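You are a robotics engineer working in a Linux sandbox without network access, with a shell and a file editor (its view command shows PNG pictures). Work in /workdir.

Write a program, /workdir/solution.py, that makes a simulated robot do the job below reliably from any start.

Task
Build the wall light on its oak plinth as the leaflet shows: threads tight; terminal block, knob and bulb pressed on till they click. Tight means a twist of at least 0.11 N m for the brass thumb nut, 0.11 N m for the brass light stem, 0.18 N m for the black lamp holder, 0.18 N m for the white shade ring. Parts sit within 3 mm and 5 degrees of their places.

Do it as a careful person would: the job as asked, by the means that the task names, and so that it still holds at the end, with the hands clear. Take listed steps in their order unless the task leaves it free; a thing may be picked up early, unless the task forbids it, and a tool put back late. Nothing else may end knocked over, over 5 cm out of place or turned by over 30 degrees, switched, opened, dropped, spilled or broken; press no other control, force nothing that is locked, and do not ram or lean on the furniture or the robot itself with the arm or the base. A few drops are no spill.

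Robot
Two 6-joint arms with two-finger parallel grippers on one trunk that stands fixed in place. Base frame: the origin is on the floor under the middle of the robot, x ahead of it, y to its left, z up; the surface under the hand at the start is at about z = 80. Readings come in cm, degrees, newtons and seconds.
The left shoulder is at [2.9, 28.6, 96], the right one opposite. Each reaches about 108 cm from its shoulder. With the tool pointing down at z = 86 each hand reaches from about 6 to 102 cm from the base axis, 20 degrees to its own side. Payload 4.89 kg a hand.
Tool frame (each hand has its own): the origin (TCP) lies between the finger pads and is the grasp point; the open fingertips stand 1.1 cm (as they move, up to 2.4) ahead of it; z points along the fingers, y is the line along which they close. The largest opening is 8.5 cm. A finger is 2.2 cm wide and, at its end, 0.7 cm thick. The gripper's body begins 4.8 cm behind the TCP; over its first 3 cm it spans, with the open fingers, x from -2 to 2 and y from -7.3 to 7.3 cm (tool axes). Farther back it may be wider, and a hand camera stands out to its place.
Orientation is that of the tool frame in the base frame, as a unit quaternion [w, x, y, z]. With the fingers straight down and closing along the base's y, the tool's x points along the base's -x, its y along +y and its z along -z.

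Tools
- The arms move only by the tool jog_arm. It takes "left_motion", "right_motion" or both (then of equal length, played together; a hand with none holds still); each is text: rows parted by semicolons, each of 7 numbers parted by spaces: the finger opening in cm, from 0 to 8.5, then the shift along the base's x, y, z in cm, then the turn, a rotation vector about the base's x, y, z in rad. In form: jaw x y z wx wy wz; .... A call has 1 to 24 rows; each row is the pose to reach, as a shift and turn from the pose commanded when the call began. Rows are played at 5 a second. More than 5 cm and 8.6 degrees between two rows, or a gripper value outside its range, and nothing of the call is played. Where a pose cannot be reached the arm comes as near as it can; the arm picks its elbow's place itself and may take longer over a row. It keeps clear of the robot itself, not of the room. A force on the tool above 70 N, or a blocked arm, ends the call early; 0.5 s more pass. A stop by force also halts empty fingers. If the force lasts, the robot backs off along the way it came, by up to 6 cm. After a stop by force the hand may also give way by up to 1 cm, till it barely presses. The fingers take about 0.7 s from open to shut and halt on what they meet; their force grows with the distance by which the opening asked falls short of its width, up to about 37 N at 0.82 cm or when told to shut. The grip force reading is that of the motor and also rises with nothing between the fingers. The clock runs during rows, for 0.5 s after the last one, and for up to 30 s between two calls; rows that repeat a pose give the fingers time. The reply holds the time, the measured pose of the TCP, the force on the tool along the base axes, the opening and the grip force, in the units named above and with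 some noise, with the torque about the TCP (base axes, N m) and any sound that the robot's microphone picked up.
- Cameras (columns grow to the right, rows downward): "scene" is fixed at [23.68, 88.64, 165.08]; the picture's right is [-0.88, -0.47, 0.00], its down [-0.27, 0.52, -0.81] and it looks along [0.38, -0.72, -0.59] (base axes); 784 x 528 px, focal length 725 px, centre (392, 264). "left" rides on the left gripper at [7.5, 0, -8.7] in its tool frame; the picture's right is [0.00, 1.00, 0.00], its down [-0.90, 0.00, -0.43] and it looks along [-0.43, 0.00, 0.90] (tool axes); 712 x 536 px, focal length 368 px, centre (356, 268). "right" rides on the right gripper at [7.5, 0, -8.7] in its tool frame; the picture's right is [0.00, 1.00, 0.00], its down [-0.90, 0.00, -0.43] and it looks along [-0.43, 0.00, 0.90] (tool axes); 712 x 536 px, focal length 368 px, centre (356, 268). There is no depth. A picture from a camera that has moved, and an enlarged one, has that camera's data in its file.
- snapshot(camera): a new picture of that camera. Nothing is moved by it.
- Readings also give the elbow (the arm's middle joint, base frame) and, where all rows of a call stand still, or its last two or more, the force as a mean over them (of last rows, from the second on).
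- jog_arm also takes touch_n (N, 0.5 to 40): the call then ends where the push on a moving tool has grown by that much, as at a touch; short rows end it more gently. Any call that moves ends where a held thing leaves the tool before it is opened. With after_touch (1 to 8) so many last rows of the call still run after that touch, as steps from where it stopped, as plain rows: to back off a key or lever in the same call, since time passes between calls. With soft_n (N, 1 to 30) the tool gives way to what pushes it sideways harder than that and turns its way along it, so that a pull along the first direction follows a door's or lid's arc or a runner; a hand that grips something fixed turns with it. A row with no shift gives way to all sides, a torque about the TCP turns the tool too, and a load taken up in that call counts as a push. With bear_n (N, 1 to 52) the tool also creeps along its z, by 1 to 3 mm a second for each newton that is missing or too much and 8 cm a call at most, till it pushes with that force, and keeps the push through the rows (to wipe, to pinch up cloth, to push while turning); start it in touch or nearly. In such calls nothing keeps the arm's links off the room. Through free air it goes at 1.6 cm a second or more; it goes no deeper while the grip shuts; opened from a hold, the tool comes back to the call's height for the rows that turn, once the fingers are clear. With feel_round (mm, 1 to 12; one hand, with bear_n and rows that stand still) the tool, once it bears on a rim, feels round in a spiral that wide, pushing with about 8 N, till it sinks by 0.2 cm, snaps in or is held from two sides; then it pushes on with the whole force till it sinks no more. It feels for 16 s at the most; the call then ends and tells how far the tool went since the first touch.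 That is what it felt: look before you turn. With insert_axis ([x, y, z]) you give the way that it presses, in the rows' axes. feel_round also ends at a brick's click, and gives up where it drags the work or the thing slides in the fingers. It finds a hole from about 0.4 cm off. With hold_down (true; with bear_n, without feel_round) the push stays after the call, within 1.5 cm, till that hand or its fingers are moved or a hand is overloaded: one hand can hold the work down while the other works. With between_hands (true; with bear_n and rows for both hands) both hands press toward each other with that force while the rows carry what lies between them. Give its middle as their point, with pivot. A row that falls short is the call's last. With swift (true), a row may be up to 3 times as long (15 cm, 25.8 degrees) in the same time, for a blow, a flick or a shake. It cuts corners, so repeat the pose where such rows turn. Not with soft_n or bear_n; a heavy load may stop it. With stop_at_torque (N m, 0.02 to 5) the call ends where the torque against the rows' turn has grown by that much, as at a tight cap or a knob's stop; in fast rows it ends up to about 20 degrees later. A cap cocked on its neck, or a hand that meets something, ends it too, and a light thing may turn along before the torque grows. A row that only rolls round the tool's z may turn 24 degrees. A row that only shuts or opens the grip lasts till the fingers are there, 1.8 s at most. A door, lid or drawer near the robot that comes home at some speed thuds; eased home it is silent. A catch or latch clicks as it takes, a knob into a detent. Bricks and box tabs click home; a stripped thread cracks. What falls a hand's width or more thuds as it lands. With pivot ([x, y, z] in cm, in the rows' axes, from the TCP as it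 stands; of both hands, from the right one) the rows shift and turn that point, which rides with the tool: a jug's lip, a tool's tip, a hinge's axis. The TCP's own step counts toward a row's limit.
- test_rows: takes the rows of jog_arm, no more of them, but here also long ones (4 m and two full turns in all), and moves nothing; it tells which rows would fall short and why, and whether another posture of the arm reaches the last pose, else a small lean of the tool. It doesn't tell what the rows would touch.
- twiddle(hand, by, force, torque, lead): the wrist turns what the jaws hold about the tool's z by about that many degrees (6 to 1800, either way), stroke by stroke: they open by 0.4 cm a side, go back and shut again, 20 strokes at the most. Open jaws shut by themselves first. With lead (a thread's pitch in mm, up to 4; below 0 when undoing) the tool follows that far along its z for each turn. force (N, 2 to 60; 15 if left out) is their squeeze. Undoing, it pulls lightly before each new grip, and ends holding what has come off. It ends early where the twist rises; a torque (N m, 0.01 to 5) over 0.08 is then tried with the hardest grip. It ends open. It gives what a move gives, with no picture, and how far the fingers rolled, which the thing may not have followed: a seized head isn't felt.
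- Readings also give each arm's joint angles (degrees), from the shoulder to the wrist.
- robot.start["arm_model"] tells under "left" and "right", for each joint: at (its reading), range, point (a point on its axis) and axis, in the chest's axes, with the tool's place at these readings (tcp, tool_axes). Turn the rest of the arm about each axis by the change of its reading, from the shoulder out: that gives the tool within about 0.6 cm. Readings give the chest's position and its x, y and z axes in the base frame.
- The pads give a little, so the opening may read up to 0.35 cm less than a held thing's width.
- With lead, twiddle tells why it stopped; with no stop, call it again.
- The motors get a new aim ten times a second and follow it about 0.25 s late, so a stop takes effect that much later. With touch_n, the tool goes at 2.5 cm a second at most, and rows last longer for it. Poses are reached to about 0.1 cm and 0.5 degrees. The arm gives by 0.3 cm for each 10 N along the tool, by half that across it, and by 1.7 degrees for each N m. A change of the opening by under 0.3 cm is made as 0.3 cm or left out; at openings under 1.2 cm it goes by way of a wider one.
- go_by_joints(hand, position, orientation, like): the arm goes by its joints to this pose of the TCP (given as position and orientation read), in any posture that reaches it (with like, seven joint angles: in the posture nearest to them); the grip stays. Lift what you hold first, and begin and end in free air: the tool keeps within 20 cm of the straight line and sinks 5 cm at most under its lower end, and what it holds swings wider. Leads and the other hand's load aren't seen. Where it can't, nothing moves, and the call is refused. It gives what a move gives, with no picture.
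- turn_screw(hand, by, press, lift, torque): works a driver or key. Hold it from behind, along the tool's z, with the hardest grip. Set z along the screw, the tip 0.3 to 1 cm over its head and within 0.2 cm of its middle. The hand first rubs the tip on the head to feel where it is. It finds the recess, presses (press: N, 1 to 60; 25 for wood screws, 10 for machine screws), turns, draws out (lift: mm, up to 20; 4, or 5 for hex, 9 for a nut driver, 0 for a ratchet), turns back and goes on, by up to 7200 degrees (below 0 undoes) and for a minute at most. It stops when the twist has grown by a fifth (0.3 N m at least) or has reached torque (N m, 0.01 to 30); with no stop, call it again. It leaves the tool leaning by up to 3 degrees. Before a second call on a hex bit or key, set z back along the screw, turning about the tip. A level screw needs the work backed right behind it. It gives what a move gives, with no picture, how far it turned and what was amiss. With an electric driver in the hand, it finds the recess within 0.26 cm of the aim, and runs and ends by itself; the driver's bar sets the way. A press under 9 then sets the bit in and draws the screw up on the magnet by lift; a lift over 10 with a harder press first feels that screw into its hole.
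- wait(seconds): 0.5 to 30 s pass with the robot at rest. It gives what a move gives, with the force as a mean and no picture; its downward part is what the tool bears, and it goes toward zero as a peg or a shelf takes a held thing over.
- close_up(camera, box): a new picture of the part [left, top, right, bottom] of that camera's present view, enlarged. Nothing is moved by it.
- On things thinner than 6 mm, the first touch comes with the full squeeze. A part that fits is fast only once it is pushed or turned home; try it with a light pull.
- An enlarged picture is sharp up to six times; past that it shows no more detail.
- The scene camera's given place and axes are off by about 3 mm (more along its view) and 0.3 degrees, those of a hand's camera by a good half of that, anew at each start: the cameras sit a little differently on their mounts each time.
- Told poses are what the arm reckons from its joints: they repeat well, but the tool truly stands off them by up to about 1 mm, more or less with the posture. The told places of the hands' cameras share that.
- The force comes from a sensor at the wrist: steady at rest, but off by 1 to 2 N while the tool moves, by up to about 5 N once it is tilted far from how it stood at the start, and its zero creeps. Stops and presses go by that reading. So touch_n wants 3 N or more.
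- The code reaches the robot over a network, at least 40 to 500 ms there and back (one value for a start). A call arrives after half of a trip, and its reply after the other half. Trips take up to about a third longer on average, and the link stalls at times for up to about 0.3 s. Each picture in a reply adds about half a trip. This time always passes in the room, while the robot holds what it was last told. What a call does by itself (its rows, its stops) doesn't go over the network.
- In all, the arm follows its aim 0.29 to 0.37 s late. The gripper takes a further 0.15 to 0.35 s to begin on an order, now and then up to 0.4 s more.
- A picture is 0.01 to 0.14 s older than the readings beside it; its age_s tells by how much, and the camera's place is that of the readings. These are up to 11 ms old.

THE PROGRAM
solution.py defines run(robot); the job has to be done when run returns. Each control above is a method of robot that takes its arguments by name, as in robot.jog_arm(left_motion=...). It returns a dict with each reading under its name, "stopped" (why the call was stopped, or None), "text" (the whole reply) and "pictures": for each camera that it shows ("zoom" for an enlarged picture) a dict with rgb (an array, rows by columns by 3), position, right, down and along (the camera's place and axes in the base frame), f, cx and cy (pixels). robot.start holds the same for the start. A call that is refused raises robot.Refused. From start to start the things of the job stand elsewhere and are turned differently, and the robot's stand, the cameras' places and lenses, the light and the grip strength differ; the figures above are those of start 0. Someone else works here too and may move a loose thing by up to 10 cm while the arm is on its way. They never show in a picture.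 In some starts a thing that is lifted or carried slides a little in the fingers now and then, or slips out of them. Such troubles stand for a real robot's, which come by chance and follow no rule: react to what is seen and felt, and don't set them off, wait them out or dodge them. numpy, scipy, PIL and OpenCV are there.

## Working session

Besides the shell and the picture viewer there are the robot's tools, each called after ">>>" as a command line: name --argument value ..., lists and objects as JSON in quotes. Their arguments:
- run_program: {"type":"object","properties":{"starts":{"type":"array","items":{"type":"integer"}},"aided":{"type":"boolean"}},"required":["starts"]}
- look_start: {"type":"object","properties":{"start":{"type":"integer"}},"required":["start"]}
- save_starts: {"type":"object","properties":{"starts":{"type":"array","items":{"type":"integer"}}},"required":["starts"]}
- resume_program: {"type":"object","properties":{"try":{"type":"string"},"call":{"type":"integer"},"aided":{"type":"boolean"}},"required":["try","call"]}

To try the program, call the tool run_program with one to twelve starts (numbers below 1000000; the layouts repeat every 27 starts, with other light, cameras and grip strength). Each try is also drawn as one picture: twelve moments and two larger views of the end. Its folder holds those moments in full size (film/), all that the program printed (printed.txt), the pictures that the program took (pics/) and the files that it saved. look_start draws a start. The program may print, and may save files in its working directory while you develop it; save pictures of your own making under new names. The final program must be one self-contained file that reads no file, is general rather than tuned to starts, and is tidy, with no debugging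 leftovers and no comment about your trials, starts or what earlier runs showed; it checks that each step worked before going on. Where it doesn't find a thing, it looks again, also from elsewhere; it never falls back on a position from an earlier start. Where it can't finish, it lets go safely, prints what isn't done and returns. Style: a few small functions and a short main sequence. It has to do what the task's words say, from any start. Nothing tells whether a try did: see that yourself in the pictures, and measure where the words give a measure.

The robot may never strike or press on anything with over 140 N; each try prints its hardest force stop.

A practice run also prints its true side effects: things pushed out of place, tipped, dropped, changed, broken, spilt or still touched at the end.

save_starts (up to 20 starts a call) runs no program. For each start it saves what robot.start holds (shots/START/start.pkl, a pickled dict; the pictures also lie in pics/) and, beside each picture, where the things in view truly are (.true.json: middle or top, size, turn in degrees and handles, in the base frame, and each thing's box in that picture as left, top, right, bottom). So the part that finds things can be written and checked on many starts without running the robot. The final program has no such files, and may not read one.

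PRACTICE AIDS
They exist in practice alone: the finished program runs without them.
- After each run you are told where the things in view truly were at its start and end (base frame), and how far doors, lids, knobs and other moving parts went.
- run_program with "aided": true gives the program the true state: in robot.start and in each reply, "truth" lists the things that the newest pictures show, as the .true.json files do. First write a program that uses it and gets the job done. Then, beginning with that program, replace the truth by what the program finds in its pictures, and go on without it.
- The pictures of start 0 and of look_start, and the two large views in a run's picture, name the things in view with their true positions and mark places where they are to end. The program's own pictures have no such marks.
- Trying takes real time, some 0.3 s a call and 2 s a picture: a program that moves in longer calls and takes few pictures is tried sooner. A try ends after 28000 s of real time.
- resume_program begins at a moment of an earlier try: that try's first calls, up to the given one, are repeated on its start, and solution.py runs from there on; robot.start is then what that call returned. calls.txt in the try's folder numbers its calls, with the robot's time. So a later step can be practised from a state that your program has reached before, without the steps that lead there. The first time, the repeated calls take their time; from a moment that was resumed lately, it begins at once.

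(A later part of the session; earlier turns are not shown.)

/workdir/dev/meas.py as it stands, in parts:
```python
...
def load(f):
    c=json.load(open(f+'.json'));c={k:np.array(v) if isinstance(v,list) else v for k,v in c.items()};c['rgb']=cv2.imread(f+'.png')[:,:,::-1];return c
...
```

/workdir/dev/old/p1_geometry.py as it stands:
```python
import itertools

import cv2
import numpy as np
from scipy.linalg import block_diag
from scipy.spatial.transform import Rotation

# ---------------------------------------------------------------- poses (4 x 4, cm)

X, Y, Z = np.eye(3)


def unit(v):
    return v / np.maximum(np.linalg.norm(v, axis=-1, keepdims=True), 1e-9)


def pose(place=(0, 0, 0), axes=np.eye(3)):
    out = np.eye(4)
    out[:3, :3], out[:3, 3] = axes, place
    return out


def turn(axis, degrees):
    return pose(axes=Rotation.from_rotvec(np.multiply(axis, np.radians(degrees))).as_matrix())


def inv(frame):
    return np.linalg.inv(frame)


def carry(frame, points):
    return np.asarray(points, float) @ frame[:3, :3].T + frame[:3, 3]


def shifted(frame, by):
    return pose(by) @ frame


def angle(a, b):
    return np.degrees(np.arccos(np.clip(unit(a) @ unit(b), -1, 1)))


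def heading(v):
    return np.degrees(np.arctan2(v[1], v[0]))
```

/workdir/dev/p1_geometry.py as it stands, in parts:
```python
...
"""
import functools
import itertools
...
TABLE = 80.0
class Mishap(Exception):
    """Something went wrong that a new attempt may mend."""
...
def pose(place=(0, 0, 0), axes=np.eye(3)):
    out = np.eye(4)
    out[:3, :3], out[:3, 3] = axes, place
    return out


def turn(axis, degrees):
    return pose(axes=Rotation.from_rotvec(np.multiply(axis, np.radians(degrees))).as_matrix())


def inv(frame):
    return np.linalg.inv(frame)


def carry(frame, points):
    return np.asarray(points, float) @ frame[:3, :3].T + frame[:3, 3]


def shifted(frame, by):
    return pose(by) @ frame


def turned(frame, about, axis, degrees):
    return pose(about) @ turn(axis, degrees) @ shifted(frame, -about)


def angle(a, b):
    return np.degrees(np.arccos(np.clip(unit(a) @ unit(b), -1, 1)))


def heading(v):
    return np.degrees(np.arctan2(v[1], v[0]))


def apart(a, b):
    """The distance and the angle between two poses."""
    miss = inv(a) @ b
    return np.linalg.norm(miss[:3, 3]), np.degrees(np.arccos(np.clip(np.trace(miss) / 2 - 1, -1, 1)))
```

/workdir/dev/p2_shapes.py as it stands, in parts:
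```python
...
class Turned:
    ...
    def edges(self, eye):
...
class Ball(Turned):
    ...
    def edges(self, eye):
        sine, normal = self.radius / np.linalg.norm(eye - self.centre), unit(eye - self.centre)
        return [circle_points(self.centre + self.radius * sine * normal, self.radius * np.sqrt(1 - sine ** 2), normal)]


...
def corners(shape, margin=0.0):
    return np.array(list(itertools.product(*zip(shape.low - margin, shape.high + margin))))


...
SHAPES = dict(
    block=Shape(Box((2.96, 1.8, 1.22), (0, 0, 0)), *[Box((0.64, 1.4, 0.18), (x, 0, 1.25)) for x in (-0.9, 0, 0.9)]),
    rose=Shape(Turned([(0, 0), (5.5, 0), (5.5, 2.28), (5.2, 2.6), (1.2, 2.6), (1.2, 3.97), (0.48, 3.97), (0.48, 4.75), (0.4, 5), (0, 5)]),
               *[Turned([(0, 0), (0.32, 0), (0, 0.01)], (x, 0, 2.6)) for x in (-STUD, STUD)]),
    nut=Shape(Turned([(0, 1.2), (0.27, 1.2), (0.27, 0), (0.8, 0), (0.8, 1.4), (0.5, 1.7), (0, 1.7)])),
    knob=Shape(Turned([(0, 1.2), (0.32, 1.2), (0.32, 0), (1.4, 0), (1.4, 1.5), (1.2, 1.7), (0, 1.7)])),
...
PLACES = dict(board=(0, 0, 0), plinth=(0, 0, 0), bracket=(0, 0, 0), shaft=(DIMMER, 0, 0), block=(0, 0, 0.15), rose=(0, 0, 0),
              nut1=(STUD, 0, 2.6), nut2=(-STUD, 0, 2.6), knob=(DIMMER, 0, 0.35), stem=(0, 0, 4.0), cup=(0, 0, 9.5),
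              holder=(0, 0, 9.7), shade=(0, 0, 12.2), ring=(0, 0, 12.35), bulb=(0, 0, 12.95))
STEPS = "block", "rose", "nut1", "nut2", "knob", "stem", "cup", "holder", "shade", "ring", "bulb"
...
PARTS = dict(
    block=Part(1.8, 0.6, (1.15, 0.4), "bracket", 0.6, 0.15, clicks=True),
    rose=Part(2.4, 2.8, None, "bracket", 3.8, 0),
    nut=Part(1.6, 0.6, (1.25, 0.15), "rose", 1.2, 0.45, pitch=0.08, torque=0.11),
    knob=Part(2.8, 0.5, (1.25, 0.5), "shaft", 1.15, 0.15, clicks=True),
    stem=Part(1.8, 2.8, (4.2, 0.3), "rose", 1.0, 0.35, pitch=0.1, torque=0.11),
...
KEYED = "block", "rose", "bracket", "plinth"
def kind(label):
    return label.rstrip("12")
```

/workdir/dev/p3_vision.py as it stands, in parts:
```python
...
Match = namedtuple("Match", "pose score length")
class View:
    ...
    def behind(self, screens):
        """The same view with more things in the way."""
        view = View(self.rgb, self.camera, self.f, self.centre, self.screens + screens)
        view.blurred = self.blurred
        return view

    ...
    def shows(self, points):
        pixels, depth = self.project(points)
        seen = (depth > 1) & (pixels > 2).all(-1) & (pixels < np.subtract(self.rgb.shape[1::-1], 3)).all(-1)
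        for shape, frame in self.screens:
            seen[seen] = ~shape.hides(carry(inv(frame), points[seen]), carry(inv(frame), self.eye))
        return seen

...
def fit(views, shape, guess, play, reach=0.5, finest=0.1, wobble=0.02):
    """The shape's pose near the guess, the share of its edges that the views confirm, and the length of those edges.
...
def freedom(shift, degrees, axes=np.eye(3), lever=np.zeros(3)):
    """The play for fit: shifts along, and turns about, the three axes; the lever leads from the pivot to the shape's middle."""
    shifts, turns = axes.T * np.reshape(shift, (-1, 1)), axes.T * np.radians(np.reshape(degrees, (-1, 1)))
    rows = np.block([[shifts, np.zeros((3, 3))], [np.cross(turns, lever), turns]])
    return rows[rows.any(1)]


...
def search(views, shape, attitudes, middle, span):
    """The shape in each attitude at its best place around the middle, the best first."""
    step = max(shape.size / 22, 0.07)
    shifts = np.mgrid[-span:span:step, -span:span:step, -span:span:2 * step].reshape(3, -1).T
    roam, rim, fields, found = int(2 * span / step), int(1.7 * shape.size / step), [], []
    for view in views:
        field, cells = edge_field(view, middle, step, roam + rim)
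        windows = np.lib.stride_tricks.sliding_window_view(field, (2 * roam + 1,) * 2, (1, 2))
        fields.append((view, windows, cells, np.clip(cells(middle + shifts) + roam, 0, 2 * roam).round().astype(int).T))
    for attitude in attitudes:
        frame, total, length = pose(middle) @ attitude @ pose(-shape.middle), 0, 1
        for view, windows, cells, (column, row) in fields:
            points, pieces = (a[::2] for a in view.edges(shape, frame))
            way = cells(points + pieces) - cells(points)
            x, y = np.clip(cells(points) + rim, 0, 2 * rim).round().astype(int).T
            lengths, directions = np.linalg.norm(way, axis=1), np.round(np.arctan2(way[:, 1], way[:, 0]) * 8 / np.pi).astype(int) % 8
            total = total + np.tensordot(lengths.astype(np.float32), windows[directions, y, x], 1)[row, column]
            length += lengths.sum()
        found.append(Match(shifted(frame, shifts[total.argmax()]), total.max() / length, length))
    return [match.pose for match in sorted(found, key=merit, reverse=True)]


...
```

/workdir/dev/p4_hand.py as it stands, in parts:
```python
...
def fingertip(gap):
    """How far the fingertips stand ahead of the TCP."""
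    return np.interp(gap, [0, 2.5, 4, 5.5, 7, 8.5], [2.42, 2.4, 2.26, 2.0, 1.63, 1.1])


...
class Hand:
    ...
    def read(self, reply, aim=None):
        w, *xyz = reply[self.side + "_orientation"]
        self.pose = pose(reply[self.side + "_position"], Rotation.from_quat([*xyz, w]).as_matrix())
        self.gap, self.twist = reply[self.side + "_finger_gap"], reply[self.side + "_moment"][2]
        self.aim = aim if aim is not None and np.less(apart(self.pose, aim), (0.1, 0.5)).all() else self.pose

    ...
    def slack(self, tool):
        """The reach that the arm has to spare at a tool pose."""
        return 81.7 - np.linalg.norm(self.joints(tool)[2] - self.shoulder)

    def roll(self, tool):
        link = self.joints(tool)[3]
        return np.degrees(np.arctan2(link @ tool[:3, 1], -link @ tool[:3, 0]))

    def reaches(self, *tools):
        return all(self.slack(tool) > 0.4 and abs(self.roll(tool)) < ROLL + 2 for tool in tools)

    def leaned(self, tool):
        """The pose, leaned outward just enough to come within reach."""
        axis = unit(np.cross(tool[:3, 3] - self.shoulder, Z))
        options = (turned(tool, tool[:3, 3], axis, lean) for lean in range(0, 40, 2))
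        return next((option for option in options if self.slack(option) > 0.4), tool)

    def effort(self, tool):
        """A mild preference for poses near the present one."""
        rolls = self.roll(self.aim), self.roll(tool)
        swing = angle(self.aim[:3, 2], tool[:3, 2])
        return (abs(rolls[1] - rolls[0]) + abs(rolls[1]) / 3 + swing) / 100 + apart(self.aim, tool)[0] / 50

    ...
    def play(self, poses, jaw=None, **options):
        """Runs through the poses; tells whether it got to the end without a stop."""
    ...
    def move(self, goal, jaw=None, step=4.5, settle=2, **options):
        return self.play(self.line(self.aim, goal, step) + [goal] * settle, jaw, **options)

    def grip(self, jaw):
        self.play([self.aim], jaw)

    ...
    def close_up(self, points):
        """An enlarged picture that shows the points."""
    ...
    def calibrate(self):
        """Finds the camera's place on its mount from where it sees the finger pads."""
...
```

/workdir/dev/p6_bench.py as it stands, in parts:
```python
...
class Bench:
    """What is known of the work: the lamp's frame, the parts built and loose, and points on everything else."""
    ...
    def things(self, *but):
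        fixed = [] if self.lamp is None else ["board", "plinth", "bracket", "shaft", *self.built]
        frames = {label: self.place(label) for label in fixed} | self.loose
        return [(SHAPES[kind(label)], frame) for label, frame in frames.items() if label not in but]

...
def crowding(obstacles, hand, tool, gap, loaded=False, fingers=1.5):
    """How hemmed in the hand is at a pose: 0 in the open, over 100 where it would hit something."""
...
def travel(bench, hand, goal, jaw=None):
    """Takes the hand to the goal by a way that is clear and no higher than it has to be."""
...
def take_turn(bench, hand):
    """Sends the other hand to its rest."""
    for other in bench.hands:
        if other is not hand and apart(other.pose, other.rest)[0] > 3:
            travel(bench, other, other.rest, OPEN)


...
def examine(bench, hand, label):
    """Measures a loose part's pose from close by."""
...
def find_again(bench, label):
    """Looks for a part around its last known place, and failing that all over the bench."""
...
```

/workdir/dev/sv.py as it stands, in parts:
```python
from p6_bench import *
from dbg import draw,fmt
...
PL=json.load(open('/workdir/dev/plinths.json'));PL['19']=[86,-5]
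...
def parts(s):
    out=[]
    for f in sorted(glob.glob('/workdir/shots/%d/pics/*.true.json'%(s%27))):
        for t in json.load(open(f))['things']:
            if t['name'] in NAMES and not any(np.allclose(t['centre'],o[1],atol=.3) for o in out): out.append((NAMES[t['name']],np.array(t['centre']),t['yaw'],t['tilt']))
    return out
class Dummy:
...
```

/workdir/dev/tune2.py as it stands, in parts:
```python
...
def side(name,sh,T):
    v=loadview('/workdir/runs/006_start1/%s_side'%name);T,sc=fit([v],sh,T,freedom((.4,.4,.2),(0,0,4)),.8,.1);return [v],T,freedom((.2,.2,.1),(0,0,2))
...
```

```bash
cd /workdir/dev; 
python3 - <<'E'
s=open('p3_vision.py').read()
s=s.replace('''        found.append(Match(shifted(frame, shifts[total.argmax()])''','''        total = total * (carry(frame, shape.skin)[:, 2].min() + shifts[:, 2] > TABLE - 0.5)
        found.append(Match(shifted(frame, shifts[total.argmax()])''')
open('p3_vision.py','w').write(s)
E
cat > p7_handle.py <<'E'
from p6_bench import *
# ---------------------------------------------------------------- gripping and setting down

# hold: the tool's pose in the part's frame; incline: the tool's tilt against the part's axis, positive with the camera up.
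Grasp = namedtuple("Grasp", "hold width incline")


def grasps(name, incline):
    """The grasps of a part at one incline, from all round its axis."""
    part = PARTS[name]
    height, depth = part.side if abs(incline) > 20 else (part.tips + 1.1 * np.sin(np.radians(abs(incline))), 0)
    for spin in range(0, 360, 90 if name == "block" else 15):
        width = 3.0 if name == "block" and spin % 180 else part.width
        tips = turn(Z, spin) @ pose(height * Z)
        if name == "shade":
            tips = tips @ pose(7 * Y) @ turn(X, -RIM_FLARE) @ turn(Z, 180 * (spin % 30 > 0))
        yield Grasp(tips @ turn(Y, incline) @ DOWN @ pose((depth - fingertip(width)) * Z), width, incline)


def way_back(name, grasp):
    """The step along the tool that takes the fingertips clear of the part."""
    skin = carry(inv(grasp.hold), SHAPES[name].skin)
    return pose((skin[:, 2].min() - fingertip(grasp.width) - 1.5) * Z)


def hover_height(label):
    base = PARTS[kind(label)].base
    return PLACES[base][2] + SHAPES[base].high[2] + 1 - PLACES[label][2]


def seat_turns(bench, hand, label, grasp):
    """The turns about its axis in which the hand can bring a part down on its place."""
    place = bench.place(label)
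    return [turn(Z, spin) for spin in range(0, 360, 180 if kind(label) in KEYED else 15)
            if hand.reaches(*[shifted(place, up * Z) @ turn(Z, spin) @ grasp.hold for up in (0, hover_height(label))])]


def fitters(bench, label):
    """The hands, each with an incline, that can fit a part: square on if any can, else leaning."""
    name = kind(label)
    able = [[(hand, incline) for hand in bench.hands if seat_turns(bench, hand, label, next(grasps(name, incline)))] for incline in (0, -10, -25)]
    return able[0] + able[1] + able[2] if name == "bulb" else able[0] or able[1]


def landing(bench, hand, grasp, obstacles):
    """The tool pose that stands a part up on a free place of the table, if there is one."""
    places = [bench.lamp[:3, 3] * [1, 0.5, 0] + [x, y, TABLE] for x in (-23, -29) for y in range(-24, 25, 6)]
    places = sorted(places, key=lambda place: abs(place[1] - hand.aim[1, 3] / 4) / 20 + 9 - min(obstacles.query(place)[0], 9))
    tools = [pose(place) @ turn(Z, spin) @ grasp.hold for place in places[:3] for spin in range(0, 360, 20)]
    options = [(hand.effort(tool) + crowding(obstacles, hand, tool, grasp.width + 1.6, fingers=0.5), tool) for tool in tools if hand.reaches(tool)]
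    cost, tool = min(options, key=lambda option: option[0], default=(100, None))
    return tool if cost < 100 else None


def grasp_options(bench, hand, label):
    """Each possible grasp of a loose part: its cost, the grasp, the opening, and whether it serves to fit the part."""
    name, frame, obstacles = kind(label), bench.loose[label], bench.obstacles(label)
    fitting = [incline for fitter, incline in fitters(bench, label) if fitter is hand]
    for incline in (0, -10, 10, -20, 20, *((-25, 30, 45, 62, 70, 80) if PARTS[name].side else ())):
        landed = None
        for grasp in grasps(name, incline):
            tool, back = frame @ grasp.hold, way_back(name, grasp)
            if tool[2, 2] < -0.2 and hand.reaches(tool, tool @ back):
                direct = incline in fitting and grasp.width == PARTS[name].width
                for margin in (1.6, 0.8):
                    cost = crowding(obstacles, hand, tool, grasp.width + margin, fingers=0.8) + crowding(obstacles, hand, tool @ back, grasp.width + margin) / 2
                    cost += 100 * (crowding(obstacles, hand, tool, grasp.width, fingers=0.8) > 100)
                    if cost < 50 and not direct and landed is None:
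                        landed = landing(bench, hand, grasp, obstacles) is not None
                    if cost < 50 and (direct or landed):
                        cost += hand.effort(tool) + angle(tool[:3, 2], -Z) / 30 + abs(incline) / 15 + 1 / margin + 7 * (not direct)
                        yield cost, grasp, grasp.width + margin, direct


def picker(bench, label):
    """The hand that should fetch a part: one that reaches it, and if possible can fit it."""
    fitting, above = [hand for hand, _ in fitters(bench, label)], pose(bench.loose[label][:3, 3] + 6 * Z) @ DOWN
    return min(bench.hands, key=lambda hand: 3 * max(0, 1 - hand.slack(above)) - hand.slack(above) / 50 + 8 * (hand not in fitting))


def pick(bench, hand, label):
    """Takes up a loose part; tells whether it can be fitted as it is held."""
    option = min(grasp_options(bench, hand, label), key=lambda option: option[0], default=None)
    if option is None:
        raise Mishap("there is no room to grip it")
    _, hand.grasp, opening, direct = option
    tool, back = bench.loose[label] @ hand.grasp.hold, way_back(kind(label), hand.grasp)
    travel(bench, hand, tool @ back, opening)
    if hand.move(tool, step=0.5, settle=1, touch_n=6):
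        hand.grip(0)
        if abs(hand.gap + 0.1 - hand.grasp.width) < 0.3:
            hand.held = label
            del bench.loose[label]
            hand.move(hand.leaned(shifted(tool @ back, Z)), step=1.5)
            return direct
        hand.grip(opening)
    hand.move(tool @ back, step=2)
    raise Mishap("the fingers did not find it")


def check_hold(hand, view):
    """Corrects the grasp from a picture of the part between the fingers."""
    name, shape = kind(hand.held), SHAPES[kind(hand.held)]
    lever = carry(hand.part(), shape.middle) - carry(hand.pose, 1.5 * Z)
    steady, slid = (fit([view], shape, hand.part(), freedom(shift, swing, hand.pose[:3, :3], lever), reach, 0.06)
                    for shift, swing, reach in (((0.08, 0.02, 0.06), (0.3, 1, 0.7), 0.25), ((0.5, 0.04, 0.5), (5 if name == "shade" else 1, 12, 3), 0.8)))
    match = slid if slid.score > 1.15 * steady.score else steady
    if match.score < 0.25:
        raise Mishap("it sits askew in the fingers")
    hand.grasp = hand.grasp._replace(hold=inv(match.pose) @ hand.pose)


def look_at_held(hand):
    return hand.close_up(carry(hand.part(), corners(SHAPES[kind(hand.held)], 0.8)))


def let_go(bench, hand):
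    """Opens the fingers and draws them straight back."""
    label, hand.held = hand.held, None
    bench.loose[label] = hand.part()
    hand.grip(hand.grasp.width + 1)
    hand.move(hand.leaned(hand.aim @ way_back(kind(label), hand.grasp)), step=1.5)


def set_down(bench, hand):
    """Stands the held part up on the bare table."""
    tool = landing(bench, hand, hand.grasp, bench.obstacles())
    if tool is None:
        raise Mishap("there is no room to set it down")
    frame = tool @ inv(hand.grasp.hold)
    travel(bench, hand, shifted(tool, 2 * Z))
    with contextlib.suppress(Mishap):
        check_hold(hand, look_at_held(hand))
    hand.move(shifted(frame @ hand.grasp.hold, 0.8 * Z), step=0.5, touch_n=4)
    hand.move(shifted(frame @ hand.grasp.hold, -0.8 * Z), step=0.15, settle=0, touch_n=3)
    let_go(bench, hand)


def fetch(bench, label):
    """Gets a part into a hand that can fit it, standing it up or handing it over on the table if need be."""
    for _ in range(4):
        hand = picker(bench, label)
        examine(bench, hand, label)
        if pick(bench, hand, label):
            return hand
        set_down(bench, hand)
    raise Mishap("it does not stay standing")
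E
cat > p8_fit.py <<'E'
from p7_handle import *
# ---------------------------------------------------------------- fitting parts to the lamp


def height_over(bench, hand):
    return hand.part()[2, 3] - bench.place(hand.held)[2, 3]


def aim_at_place(bench, hand):
    """Looks at the part's place and at the part in the fingers; returns the tool pose that joins them."""
    label, obstacles = hand.held, bench.obstacles()
    base = PARTS[kind(label)].base
    shape, screens = SHAPES[base], bench.things(base, "board", "plinth")

    def seated(spin):
        return bench.place(label) @ spin @ hand.grasp.hold

    def hidden(tool):
        view = hand.view(hand.whole, tool).behind(screens + [(SHAPES[kind(label)], tool @ inv(hand.grasp.hold))])
        points = view.edges(shape, bench.place(base))[0]
        return 1 - view.shows(points[points[:, 2] > points[:, 2].max() - 4]).mean()

    spin = min(seat_turns(bench, hand, label, hand.grasp), default=None,
               key=lambda spin: hand.effort(seated(spin)) + crowding(obstacles, hand, seated(spin), hand.gap + 1) - min(hand.slack(seated(spin)), 3) / 3)
    if spin is None:
        raise Mishap("its place is out of reach as it is held")
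    hover = shifted(seated(spin), hover_height(label) * Z)
    asides = [hand.leaned(shifted(hover @ pose((-x, y, 0)), 2 * Z)) for x in (4.5, 8) for y in (0, -5, 5, -10, 10)]
    travel(bench, hand, min(asides, key=lambda tool: 10 * hidden(tool) + apart(tool, hover)[0] / 4 + crowding(obstacles, hand, tool, hand.gap, True)))
    first = hand.close_up(carry(bench.place(base), corners(shape, 0.5))).behind(screens + [(SHAPES[kind(label)], hand.part())])
    travel(bench, hand, hover)
    second = look_at_held(hand)
    check_hold(hand, second)
    views = [first, second.behind(screens + [(SHAPES[kind(label)], hand.part())])]
    match = fit(views, shape, bench.place(base), freedom((0.3, 0.3, 0.1), (0, 0, 1 * (base in KEYED))), 0.6, 0.08)
    if match.score < 0.25:
        raise Mishap("its place is not where it was")
    bench.lamp = match.pose @ inv(pose(PLACES[base]))
    return seated(spin)


def lower(bench, hand, goal):
    """Lets the part down on its place by touch; tells whether it went on."""
    part, hover = PARTS[kind(hand.held)], hover_height(hand.held)
    hand.aim = hand.pose
    hand.move(shifted(goal, hover * Z))
    heights = np.r_[np.arange(hover, part.entry + 0.3, -0.5), np.arange(part.entry + 0.2, part.rest - 0.5, -0.2)]
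    hand.play([shifted(goal, height * Z) for height in heights], touch_n=3)
    for options in (dict(bear_n=4), dict(bear_n=8, feel_round=3, insert_axis=[0, 0, -1])):
        hand.play([hand.aim] * 4, **options)
        if height_over(bench, hand) < part.rest + 0.4 * (part.entry - part.rest):
            return True
    return False


def press(hand):
    """Pushes the part home; tells whether it clicked."""
    for force in (20, 26, 32):
        if not hand.clicked:
            hand.play([hand.aim] * 6, bear_n=force, insert_axis=[0, 0, -1])
    return hand.clicked


def seat(bench, hand):
    """Puts the held part on its place, and clicks it home if it is of that kind."""
    for _ in range(3):
        goal, hand.clicked = aim_at_place(bench, hand), False
        if lower(bench, hand, goal) and (not PARTS[kind(hand.held)].clicks or press(hand)):
            return
        hand.move(shifted(hand.aim, (hover_height(hand.held) - height_over(bench, hand)) * Z), step=1)
    raise Mishap("it does not go on its place")


def wind(hand, degrees, pitch, **options):
    """Turns the tool clockwise about the part's axis, sinking by the pitch for each turn."""
    square = angle(hand.aim[:3, 2], -Z) < 2
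    steps = np.ones(int(abs(degrees) / (23 if square else 8)) + 3)
    steps[[0, -1]], steps[[1, -2]] = 0.35, 0.7
    axis, about = hand.aim[:3, 2] if square else -Z, hand.part()[:3, 3]
    return hand.play([shifted(turned(hand.aim, about, axis, a), -pitch * a / 360 * Z) for a in np.cumsum(steps) / steps.sum() * degrees], **options)


def stroke_range(hand, frame, grasp):
    """The first tool pose of the longest clockwise stroke about a part's axis, and the stroke's length."""
    zero = hand.roll(frame @ grasp.hold)
    tools = [frame @ turn(Z, zero - roll) @ grasp.hold for roll in range(-ROLL, ROLL + 1, 5)]
    stroke = max((list(run) for free, run in itertools.groupby(tools, lambda tool: hand.slack(tool) > 0.3) if free), key=len)
    return stroke[0], 5 * (len(stroke) - 1)


def regrip(bench, hand):
    """Opens, goes back round the part and shuts again; returns the stroke now open and the twist read while free."""
    label, name = hand.held, kind(hand.held)
    grasp = next(grasps(name, hand.grasp.incline))
    frame = shifted(bench.place(label), np.clip(height_over(bench, hand), 0, PARTS[name].rest) * Z)
    start, stroke = stroke_range(hand, frame, grasp)
    hand.held = None
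    hand.grip(grasp.width + 0.8)
    wind(hand, hand.roll(start) - hand.roll(hand.aim), 0)
    hand.move(start)
    hand.held, hand.grasp, idle = label, grasp, hand.twist
    hand.grip(0)
    return stroke, idle


def tighten(bench, hand):
    """Creeps on while reading the twist; tells whether it rose well past what is asked."""
    need, twists = PARTS[kind(hand.held)].torque, []
    stroke, idle = regrip(bench, hand)
    for _ in range(min(stroke // 6, 20)):
        wind(hand, 6, 0)
        twists.append(hand.twist - idle)
        if twists[-1] > 2 * need or sum(twist > 1.15 * need for twist in twists) > 6:
            return True
        if len(twists) > 7 and max(twists[-3:]) < 0.05:
            break
    return False


def screw(bench, hand):
    """Runs the part down its thread, stroke by stroke, and tightens it."""
    part, done = PARTS[kind(hand.held)], 0
    start, stroke = stroke_range(hand, bench.place(hand.held), hand.grasp)
    stroke -= hand.roll(hand.aim) - hand.roll(start)
    while done < 360 * (part.rest / part.pitch + 4):
        if stroke > 10 and not wind(hand, stroke, part.pitch, stop_at_torque=0.08) and tighten(bench, hand):
            return
        done += max(stroke, 10)
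        stroke = regrip(bench, hand)[0]
    raise Mishap("it does not come tight")


def verify(bench, hand, label):
    """Checks by sight that the part sits at its place."""
    shape, place = SHAPES[kind(label)], bench.place(label)
    view = hand.close_up(carry(place, corners(shape, 0.6))).behind(bench.things(label, "board", "plinth", "bracket", "shaft", "holder", "stem"))
    match = fit([view], shape, place, freedom((0.07, 0.07, 0.3), (2, 2, 2 * (label in KEYED))), 0.5)
    if match.score < 0.25 or apart(match.pose, place)[0] > 0.3 or angle(match.pose[:3, 2], Z) > 5:
        raise Mishap("it does not sit right")


# ---------------------------------------------------------------- the job


def install(bench, label):
    hand = fetch(bench, label)
    seat(bench, hand)
    if PARTS[kind(label)].pitch:
        screw(bench, hand)
    let_go(bench, hand)
    verify(bench, hand, label)
    del bench.loose[label]
    bench.built.append(label)


def free_hands(bench):
    """Leaves both hands empty after a mishap."""
    for hand in bench.hands:
        if hand.held and hand.gap > hand.grasp.width / 2 and apart(hand.part(), bench.place(hand.held))[0] > PARTS[kind(hand.held)].entry:
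            set_down(bench, hand)
        elif hand.held:
            let_go(bench, hand)


def complete(bench, label):
    """Does one step, starting it afresh after each mishap; tells whether it is done."""
    for attempt in range(8):
        try:
            if attempt or label not in bench.loose:
                free_hands(bench)
                find_again(bench, label)
            install(bench, label)
            return True
        except Mishap as mishap:
            print(f"{label}: {mishap}")
    return False


def run(robot):
    bench = Bench(robot)
    for hand in bench.hands:
        hand.calibrate()
    done = all(complete(bench, label) for label in STEPS)
    with contextlib.suppress(Mishap):
        free_hands(bench)
        take_turn(bench, None)
    print("The wall light is built." if done else "Not done: " + ", ".join(label for label in STEPS if label not in bench.built))
E
sed -i 's/^import functools/import contextlib\nimport functools/' p1_geometry.py
sed -i 's/^KEYED = .*/&\nRIM_FLARE = 6.5/' p2_shapes.py
sed -i 's/from p6_bench import/from p8_fit import/' sv.py
cat > t_plan.py <<'E'
from sv import *
def true_scene(s):
    b=Bench(Dummy());px,py=PL[str(s%27)];b.lamp=pose((px,py+2.5,83.1))@turn(Z,90)
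    lamp,_,cl=pickle.load(open('/tmp/scene110.pkl','rb'));cl=carry(b.lamp@inv(lamp),cl);b.clutter=cl[(cl[:,0]>px-14)|(cl[:,2]>86)]
    for n,c,y,t in parts(s):
        l=n if n!='nut' else 'nut1' if 'nut1' not in b.loose else 'nut2'
        T=pose(c)@turn(Z,y)@turn(X,t)@pose(-SHAPES[n].middle)
        if t>4 and n not in KEYED: T=T@turn(Z,heading(T[2]))
        b.loose[l]=T
    k=cKDTree(np.vstack([carry(f,SHAPES[kind(l)].skin) for l,f in b.loose.items()]));b.clutter=b.clutter[k.query(b.clutter)[0]>1]
    return b
if __name__=='__main__':
  for s in [int(a) for a in sys.argv[1:]]:
    b=true_scene(s);t=time.time();o=[]
    for l in STEPS:
        if l not in b.loose: continue
        h=picker(b,l);h.aim=pose(b.loose[l][:3,3]+6*Z)@DOWN;op=min(grasp_options(b,h,l),key=lambda o:o[0],default=None)
        f=''.join('%s%d'%(x.side[0],i) for x,i in fitters(b,l) if i!=-25 and(l!='bulb' or i==0))
        o.append('%s[%s]%s:'%(l,f,h.side[0].upper())+('NONE' if op is None else '%d%s %.1f t%.0f'%(op[1].incline,'' if op[3] else '*',op[0],angle((b.loose[l]@op[1].hold)[:3,2],-Z))))
        del b.loose[l];b.built.append(l)
    print(s,PL[str(s)],'%.0fs'%(time.time()-t),' '.join(o),flush=True)
E
export OMP_NUM_THREADS=1; (python3 t_plan.py $(seq 0 13) > /tmp/a.txt 2>&1 &  python3 t_plan.py $(seq 14 26) > /tmp/b.txt 2>&1; wait); cat /tmp/a.txt /tmp/b.txt
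```

```text
Traceback (most recent call last):
  File "/workdir/dev/t_plan.py", line 17, in <module>
    h=picker(b,l);h.aim=pose(b.loose[l][:3,3]+6*Z)@DOWN;op=min(grasp_options(b,h,l),key=lambda o:o[0],default=None)
  File "/workdir/dev/p7_handle.py", line 77, in picker
    fitting, above = [hand for hand, _ in fitters(bench, label)], pose(bench.loose[label][:3, 3] + 6 * Z) @ DOWN
                                          ~~~~~~~^^^^^^^^^^^^^^
  File "/workdir/dev/p7_handle.py", line 41, in fitters
    able = [[(hand, incline) for hand in bench.hands if seat_turns(bench, hand, label, next(grasps(name, incline)))] for incline in (0, -10, -25)]
                                                                                       ~~~~^^^^^^^^^^^^^^^^^^^^^^^
  File "/workdir/dev/p7_handle.py", line 11, in grasps
    height, depth = part.side if abs(incline) > 20 else (part.tips + 1.1 * np.sin(np.radians(abs(incline))), 0)
    ^^^^^^^^^^^^^
TypeError: cannot unpack non-iterable NoneType object
Traceback (most recent call last):
  File "/workdir/dev/t_plan.py", line 17, in <module>
    h=picker(b,l);h.aim=pose(b.loose[l][:3,3]+6*Z)@DOWN;op=min(grasp_options(b,h,l),key=lambda o:o[0],default=None)
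  File "/workdir/dev/p7_handle.py", line 77, in picker
    fitting, above = [hand for hand, _ in fitters(bench, label)], pose(bench.loose[label][:3, 3] + 6 * Z) @ DOWN
                                          ~~~~~~~^^^^^^^^^^^^^^
  File "/workdir/dev/p7_handle.py", line 41, in fitters
    able = [[(hand, incline) for hand in bench.hands if seat_turns(bench, hand, label, next(grasps(name, incline)))] for incline in (0, -10, -25)]
                                                                                       ~~~~^^^^^^^^^^^^^^^^^^^^^^^
  File "/workdir/dev/p7_handle.py", line 11, in grasps
    height, depth = part.side if abs(incline) > 20 else (part.tips + 1.1 * np.sin(np.radians(abs(incline))), 0)
    ^^^^^^^^^^^^^
TypeError: cannot unpack non-iterable NoneType object
```

```bash
cd /workdir; ls; ls dev; wc -l dev/p*.py; cat dev/p1_geometry.py dev/p2_shapes.py
```

```text
dev
lay.py
pics
runs
shots
solution.py
start0
__pycache__
base.py
dbg.py
ex.py
fix1.pkl
meas.py
mont.py
mount1.pkl
old
p1_geometry.py
p2_shapes.py
p3_vision.py
p4_hand.py
p5_find.py
p6_bench.py
p7_handle.py
p8_fit.py
plinths.json
rec.py
sv.py
t1.py
t_cal.py
t_cand.py
t_cloud.py
t_col.py
t_dist.py
t_fing.py
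t_fing2.py
t_fing3.py
t_fix.py
t_geo.py
t_geo2.py
t_geo3.py
t_geo4.py
t_id.py
t_ortho.py
t_plan.py
t_scene.py
tune.py
tune2.py
   71 dev/p1_geometry.py
  181 dev/p2_shapes.py
  161 dev/p3_vision.py
  162 dev/p4_hand.py
   78 dev/p5_find.py
  185 dev/p6_bench.py
  147 dev/p7_handle.py
  187 dev/p8_fit.py
 1172 total
"""Builds the wall light on its oak plinth.

Lengths are in cm and angles in degrees. A pose is a 4 x 4 matrix; a part's own frame has
its origin in the middle of its foot and z along its axis.
"""
import contextlib
import functools
import itertools
from collections import namedtuple

import cv2
import numpy as np
from scipy import ndimage
from scipy.linalg import block_diag
from scipy.spatial import cKDTree
from scipy.spatial.transform import Rotation

TABLE = 80.0


class Mishap(Exception):
    """Something went wrong that a new attempt may mend."""


# ---------------------------------------------------------------- poses

X, Y, Z = np.eye(3)


def unit(v):
    return v / np.maximum(np.linalg.norm(v, axis=-1, keepdims=True), 1e-9)


def pose(place=(0, 0, 0), axes=np.eye(3)):
    out = np.eye(4)
    out[:3, :3], out[:3, 3] = axes, place
    return out


def turn(axis, degrees):
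    return pose(axes=Rotation.from_rotvec(np.multiply(axis, np.radians(degrees))).as_matrix())


def inv(frame):
    return np.linalg.inv(frame)


def carry(frame, points):
    return np.asarray(points, float) @ frame[:3, :3].T + frame[:3, 3]


def shifted(frame, by):
    return pose(by) @ frame


def turned(frame, about, axis, degrees):
    return pose(about) @ turn(axis, degrees) @ shifted(frame, -about)


def angle(a, b):
    return np.degrees(np.arccos(np.clip(unit(a) @ unit(b), -1, 1)))


def heading(v):
    return np.degrees(np.arctan2(v[1], v[0]))


def apart(a, b):
    """The distance and the angle between two poses."""
    miss = inv(a) @ b
    return np.linalg.norm(miss[:3, 3]), np.degrees(np.arccos(np.clip(np.trace(miss) / 2 - 1, -1, 1)))
from p1_geometry import *
# ---------------------------------------------------------------- shapes


def line_points(a, b):
    """Points along an edge, and the piece of it that each stands for."""
    count = int(np.clip(np.linalg.norm(b - a) / 0.12, 2, 30))
    return a + (np.arange(count)[:, None] + 0.5) / count * (b - a), np.tile((b - a) / count, (count, 1))


def circle_points(centre, radius, normal=Z):
    count = int(np.clip(2 * np.pi * radius / 0.12, 16, 90))
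    t = np.linspace(0, 2 * np.pi, count, endpoint=False)[:, None]
    u = unit(np.cross(normal, X if abs(normal[0]) < 0.9 else Y))
    v = np.cross(normal, u)
    return centre + radius * (np.cos(t) * u + np.sin(t) * v), (np.cos(t) * v - np.sin(t) * u) * 2 * np.pi * radius / count


class Turned:
    """A solid of revolution; its (radius, height) outline runs from the foot's middle to the top's."""

    def __init__(self, outline, at=(0, 0, 0)):
        self.outline, self.at = np.array(outline, float), np.array(at, float)
        radius, height = self.outline.max(0)
        self.low, self.high = self.at - [radius, radius, 0], self.at + [radius, radius, height]
        self.section = np.zeros((int(radius * 50) + 3, int(height * 50) + 3), np.uint8)
        cv2.fillPoly(self.section, [np.round(self.outline[:, ::-1] * 50 + [1, 0]).astype(np.int32)], 1)
        self.section = cv2.erode(self.section, np.ones((3, 3), np.uint8))
        self.rims = [circle_points(self.at + z * Z, r) for r, z in self.outline if r > 0]
        self.skin = np.vstack([circle_points(self.at + z * Z, r)[0][::2] for a, b in zip(self.outline, self.outline[1:])
                               for r, z in np.linspace(a, b, 2 + int(np.linalg.norm(b - a) / 0.4))])

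    def holds(self, points):
        p = points - self.at
        r = np.minimum(np.hypot(p[..., 0], p[..., 1]) * 50 + 0.5, self.section.shape[0] - 1)
        z = np.clip(p[..., 2] * 50 + 1.5, 0, self.section.shape[1] - 1)
        return self.section[r.astype(int), z.astype(int)] > 0

    def edges(self, eye):
        found, eye = list(self.rims), eye - self.at
        for (r0, z0), (r1, z1) in zip(self.outline, self.outline[1:]):
            if z1 - z0 > 0.15:
                cos = (r0 + (r1 - r0) / (z1 - z0) * (eye[2] - z0)) / max(np.hypot(*eye[:2]), 1e-6)
                for side in (-1, 1) if abs(cos) < 1 else ():
                    t = np.arctan2(eye[1], eye[0]) + side * np.arccos(cos)
                    out = np.array([np.cos(t), np.sin(t), 0])
                    found.append(line_points(self.at + r0 * out + z0 * Z, self.at + r1 * out + z1 * Z))
        return found


class Ball(Turned):
    def __init__(self, radius, centre):
        t = np.linspace(0, np.pi, 19)
        super().__init__(radius * np.column_stack([np.sin(t), 1 - np.cos(t)]), centre - radius * Z)
        self.radius, self.centre = radius, centre

    def edges(self, eye):
        sine, normal = self.radius / np.linalg.norm(eye - self.centre), unit(eye - self.centre)
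        return [circle_points(self.centre + self.radius * sine * normal, self.radius * np.sqrt(1 - sine ** 2), normal)]


class Box:
    def __init__(self, size, at):
        self.low, self.high = np.subtract(at, np.multiply(size, [0.5, 0.5, 0])), np.add(at, np.multiply(size, [0.5, 0.5, 1]))
        self.lines = [line_points(a, b) for a, b in itertools.combinations(corners(self), 2) if np.count_nonzero(a - b) == 1]

    @property
    def skin(self):
        grid = np.stack(np.meshgrid(*[np.linspace(a, b, 2 + int((b - a) / 0.4)) for a, b in zip(self.low, self.high)]), -1)
        return grid[~self.holds(grid)]

    def holds(self, points):
        return ((points > self.low + 0.02) & (points < self.high - 0.02)).all(-1)

    def edges(self, eye):
        return self.lines


class Marks:
    """Straight edges that hide nothing."""

    def __init__(self, ends):
        ends = np.array(ends, float)
        self.low, self.high, self.lines = ends.min((0, 1)), ends.max((0, 1)), [line_points(a, b) for a, b in ends]

    def holds(self, points):
        return np.zeros(points.shape[:-1], bool)

    def edges(self, eye):
        return self.lines


class Shape:
    """A rigid group of solids."""

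    def __init__(self, *solids):
        self.solids = solids
        self.low, self.high = np.min([s.low for s in solids], 0), np.max([s.high for s in solids], 0)
        self.middle, self.size = (self.low + self.high) / 2, np.linalg.norm(self.high - self.low) / 2

    def skin(self):
        return np.vstack([solid.skin for solid in self.solids])

    def hides(self, points, eye):
        """Which of the points this shape screens from the eye."""
        hidden, rays = np.zeros(len(points), bool), unit(eye - points) + 1e-9
        for solid in self.solids:
            a, b = (solid.low - points) / rays, (solid.high - points) / rays
            near, far = np.maximum(np.minimum(a, b).max(1), 0.03), np.maximum(a, b).min(1)
            test = np.flatnonzero((far > near) & ~hidden)
            steps = near[test, None] + (far - near)[test, None] * np.linspace(0.01, 0.99, 48)
            hidden[test] = solid.holds(points[test, None] + steps[..., None] * rays[test, None]).any(1)
        return hidden

    def edges(self, eye):
        """Points on the edges and outlines that the eye sees, and the pieces that they stand for."""
        points, pieces = map(np.vstack, zip(*[e for solid in self.solids for e in solid.edges(eye)]))
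        seen = ~self.hides(points, eye)
        return points[seen], pieces[seen]


def corners(shape, margin=0.0):
    return np.array(list(itertools.product(*zip(shape.low - margin, shape.high + margin))))


# ---------------------------------------------------------------- the kit

STUD, DIMMER, PLINTH_TOP = 3.6, -8.73, 3.1
SIGNS = list(itertools.product((-1, 1), repeat=2))
STUDS = [Turned([(0, 0), (0.25, 0), (0.25, 3.68), (0.15, 3.78), (0, 3.78)], (x, 0, 0)) for x in (-STUD, STUD)]
SHAPES = dict(
    block=Shape(Box((2.96, 1.8, 1.22), (0, 0, 0)), *[Box((0.64, 1.4, 0.18), (x, 0, 1.25)) for x in (-0.9, 0, 0.9)]),
    rose=Shape(Turned([(0, 0), (5.5, 0), (5.5, 2.28), (5.2, 2.6), (1.2, 2.6), (1.2, 3.97), (0.48, 3.97), (0.48, 4.75), (0.4, 5), (0, 5)]),
               *[Turned([(0, 0), (0.32, 0), (0, 0.01)], (x, 0, 2.6)) for x in (-STUD, STUD)]),
    nut=Shape(Turned([(0, 1.2), (0.27, 1.2), (0.27, 0), (0.8, 0), (0.8, 1.4), (0.5, 1.7), (0, 1.7)])),
    knob=Shape(Turned([(0, 1.2), (0.32, 1.2), (0.32, 0), (1.4, 0), (1.4, 1.5), (1.2, 1.7), (0, 1.7)])),
    stem=Shape(Turned([(0, 1.1), (0.53, 1.1), (0.53, 0.1), (0.63, 0), (0.9, 0), (0.9, 5.48), (0.42, 5.48), (0.42, 6.7), (0, 6.7)])),
    cup=Shape(Turned([(0.55, 0), (2.2, 0.2), (2.2, 1.3), (2.09, 1.3), (2.09, 0.3), (0.55, 0.18)])),
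    holder=Shape(Turned([(0, 1.1), (0.53, 1.1), (0.53, 0), (1.4, 0), (1.4, 2.2), (2, 2.2), (2, 2.5), (1.4, 2.5), (1.4, 4.2),
                         (1.25, 4.5), (0.91, 4.5), (0.8, 4.37), (0.8, 3.3), (0, 3.3)])),
    shade=Shape(Turned([(1.47, 0), (7.02, 1.38), (7.2, 3), (7.06, 3), (6.9, 1.47), (1.47, 0.08)])),
    ring=Shape(Turned([(1.45, 0), (2.1, 0), (2.1, 1.1), (2, 1.2), (1.45, 1.2)])),
    bulb=Shape(Turned([(0, 0), (0.7, 0), (0.7, 1.2), (1.1, 1.2), (1.1, 2.2), (0, 2.2)]), Ball(2.25, 4.15 * Z)),
    bracket=Shape(Box((8.8, 2.6, 0.15), (0, 0, 0)), *STUDS, *[Box((0.16, 1.8, 0.6), (x, 0, 0.15)) for x in (-1.66, 1.66)],
                  *[Box((1.0, 0.16, 0.45), (0, y, 0.15)) for y in (-1.06, 1.06)]),
    shaft=Shape(Turned([(0, 0), (0.88, 0), (0.88, 0.3), (0.3, 0.3), (0.3, 1.4), (0.2, 1.5), (0, 1.5)])),
    plinth=Shape(Box((18, 13, 2.2), (-2.5, 0, -2.2)), Box((8.8, 2.6, 0.15), (0, 0, 0)),
                 *[Box((1, 4, 0.9), (9.6 * a - 2.5, 5.6 * b, -2.2)) for a, b in SIGNS],
                 *[Box((3, 1, 0.9), (7.6 * a - 2.5, 7.1 * b, -2.2)) for a, b in SIGNS]),
    board=Shape(Box((62, 28, 0.9), (-2.5, 0, -3.1)), Box((3, 3, 1.1), (-22.7, 9.45, -2.2)), Box((1, 1, 1.1), (24.55, 3.5, -2.2))),
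)

# The lamp's frame lies on the plinth's top under the stem, with x pointing away from the dimmer.
PLACES = dict(board=(0, 0, 0), plinth=(0, 0, 0), bracket=(0, 0, 0), shaft=(DIMMER, 0, 0), block=(0, 0, 0.15), rose=(0, 0, 0),
              nut1=(STUD, 0, 2.6), nut2=(-STUD, 0, 2.6), knob=(DIMMER, 0, 0.35), stem=(0, 0, 4.0), cup=(0, 0, 9.5),
              holder=(0, 0, 9.7), shade=(0, 0, 12.2), ring=(0, 0, 12.35), bulb=(0, 0, 12.95))
STEPS = "block", "rose", "nut1", "nut2", "knob", "stem", "cup", "holder", "shade", "ring", "bulb"

# width: between the fingers; tips: the fingertips' height over the foot in a grip from above;
# side: their height and their depth past the axis in a grip from the side; base: what the part goes on;
# entry, rest: the foot's height over its place where it meets the base, and where it stops unforced.
Part = namedtuple("Part", "width tips side base entry rest clicks pitch torque", defaults=(False, 0, 0))
PARTS = dict(
    block=Part(1.8, 0.6, (1.15, 0.4), "bracket", 0.6, 0.15, clicks=True),
    rose=Part(2.4, 2.8, None, "bracket", 3.8, 0),
    nut=Part(1.6, 0.6, (1.25, 0.15), "rose", 1.2, 0.45, pitch=0.08, torque=0.11),
    knob=Part(2.8, 0.5, (1.25, 0.5), "shaft", 1.15, 0.15, clicks=True),
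    stem=Part(1.8, 2.8, (4.2, 0.3), "rose", 1.0, 0.35, pitch=0.1, torque=0.11),
    cup=Part(4.4, 0.35, (1.1, 0.5), "stem", 1.2, 0),
    holder=Part(2.8, 2.8, (3.8, 0.4), "stem", 1.0, 0.4, pitch=0.1, torque=0.18),
    shade=Part(0.5, 1.7, None, "holder", 2.0, 0),
    ring=Part(4.2, 0.35, (1.1, 0.5), "holder", 1.85, 0.6, pitch=0.2, torque=0.18),
    bulb=Part(4.5, 3.0, (4.15, 1.1), "holder", 1.25, 0.15, clicks=True),
)
KEYED = "block", "rose", "bracket", "plinth"
RIM_FLARE = 6.5


def kind(label):
    return label.rstrip("12")
```

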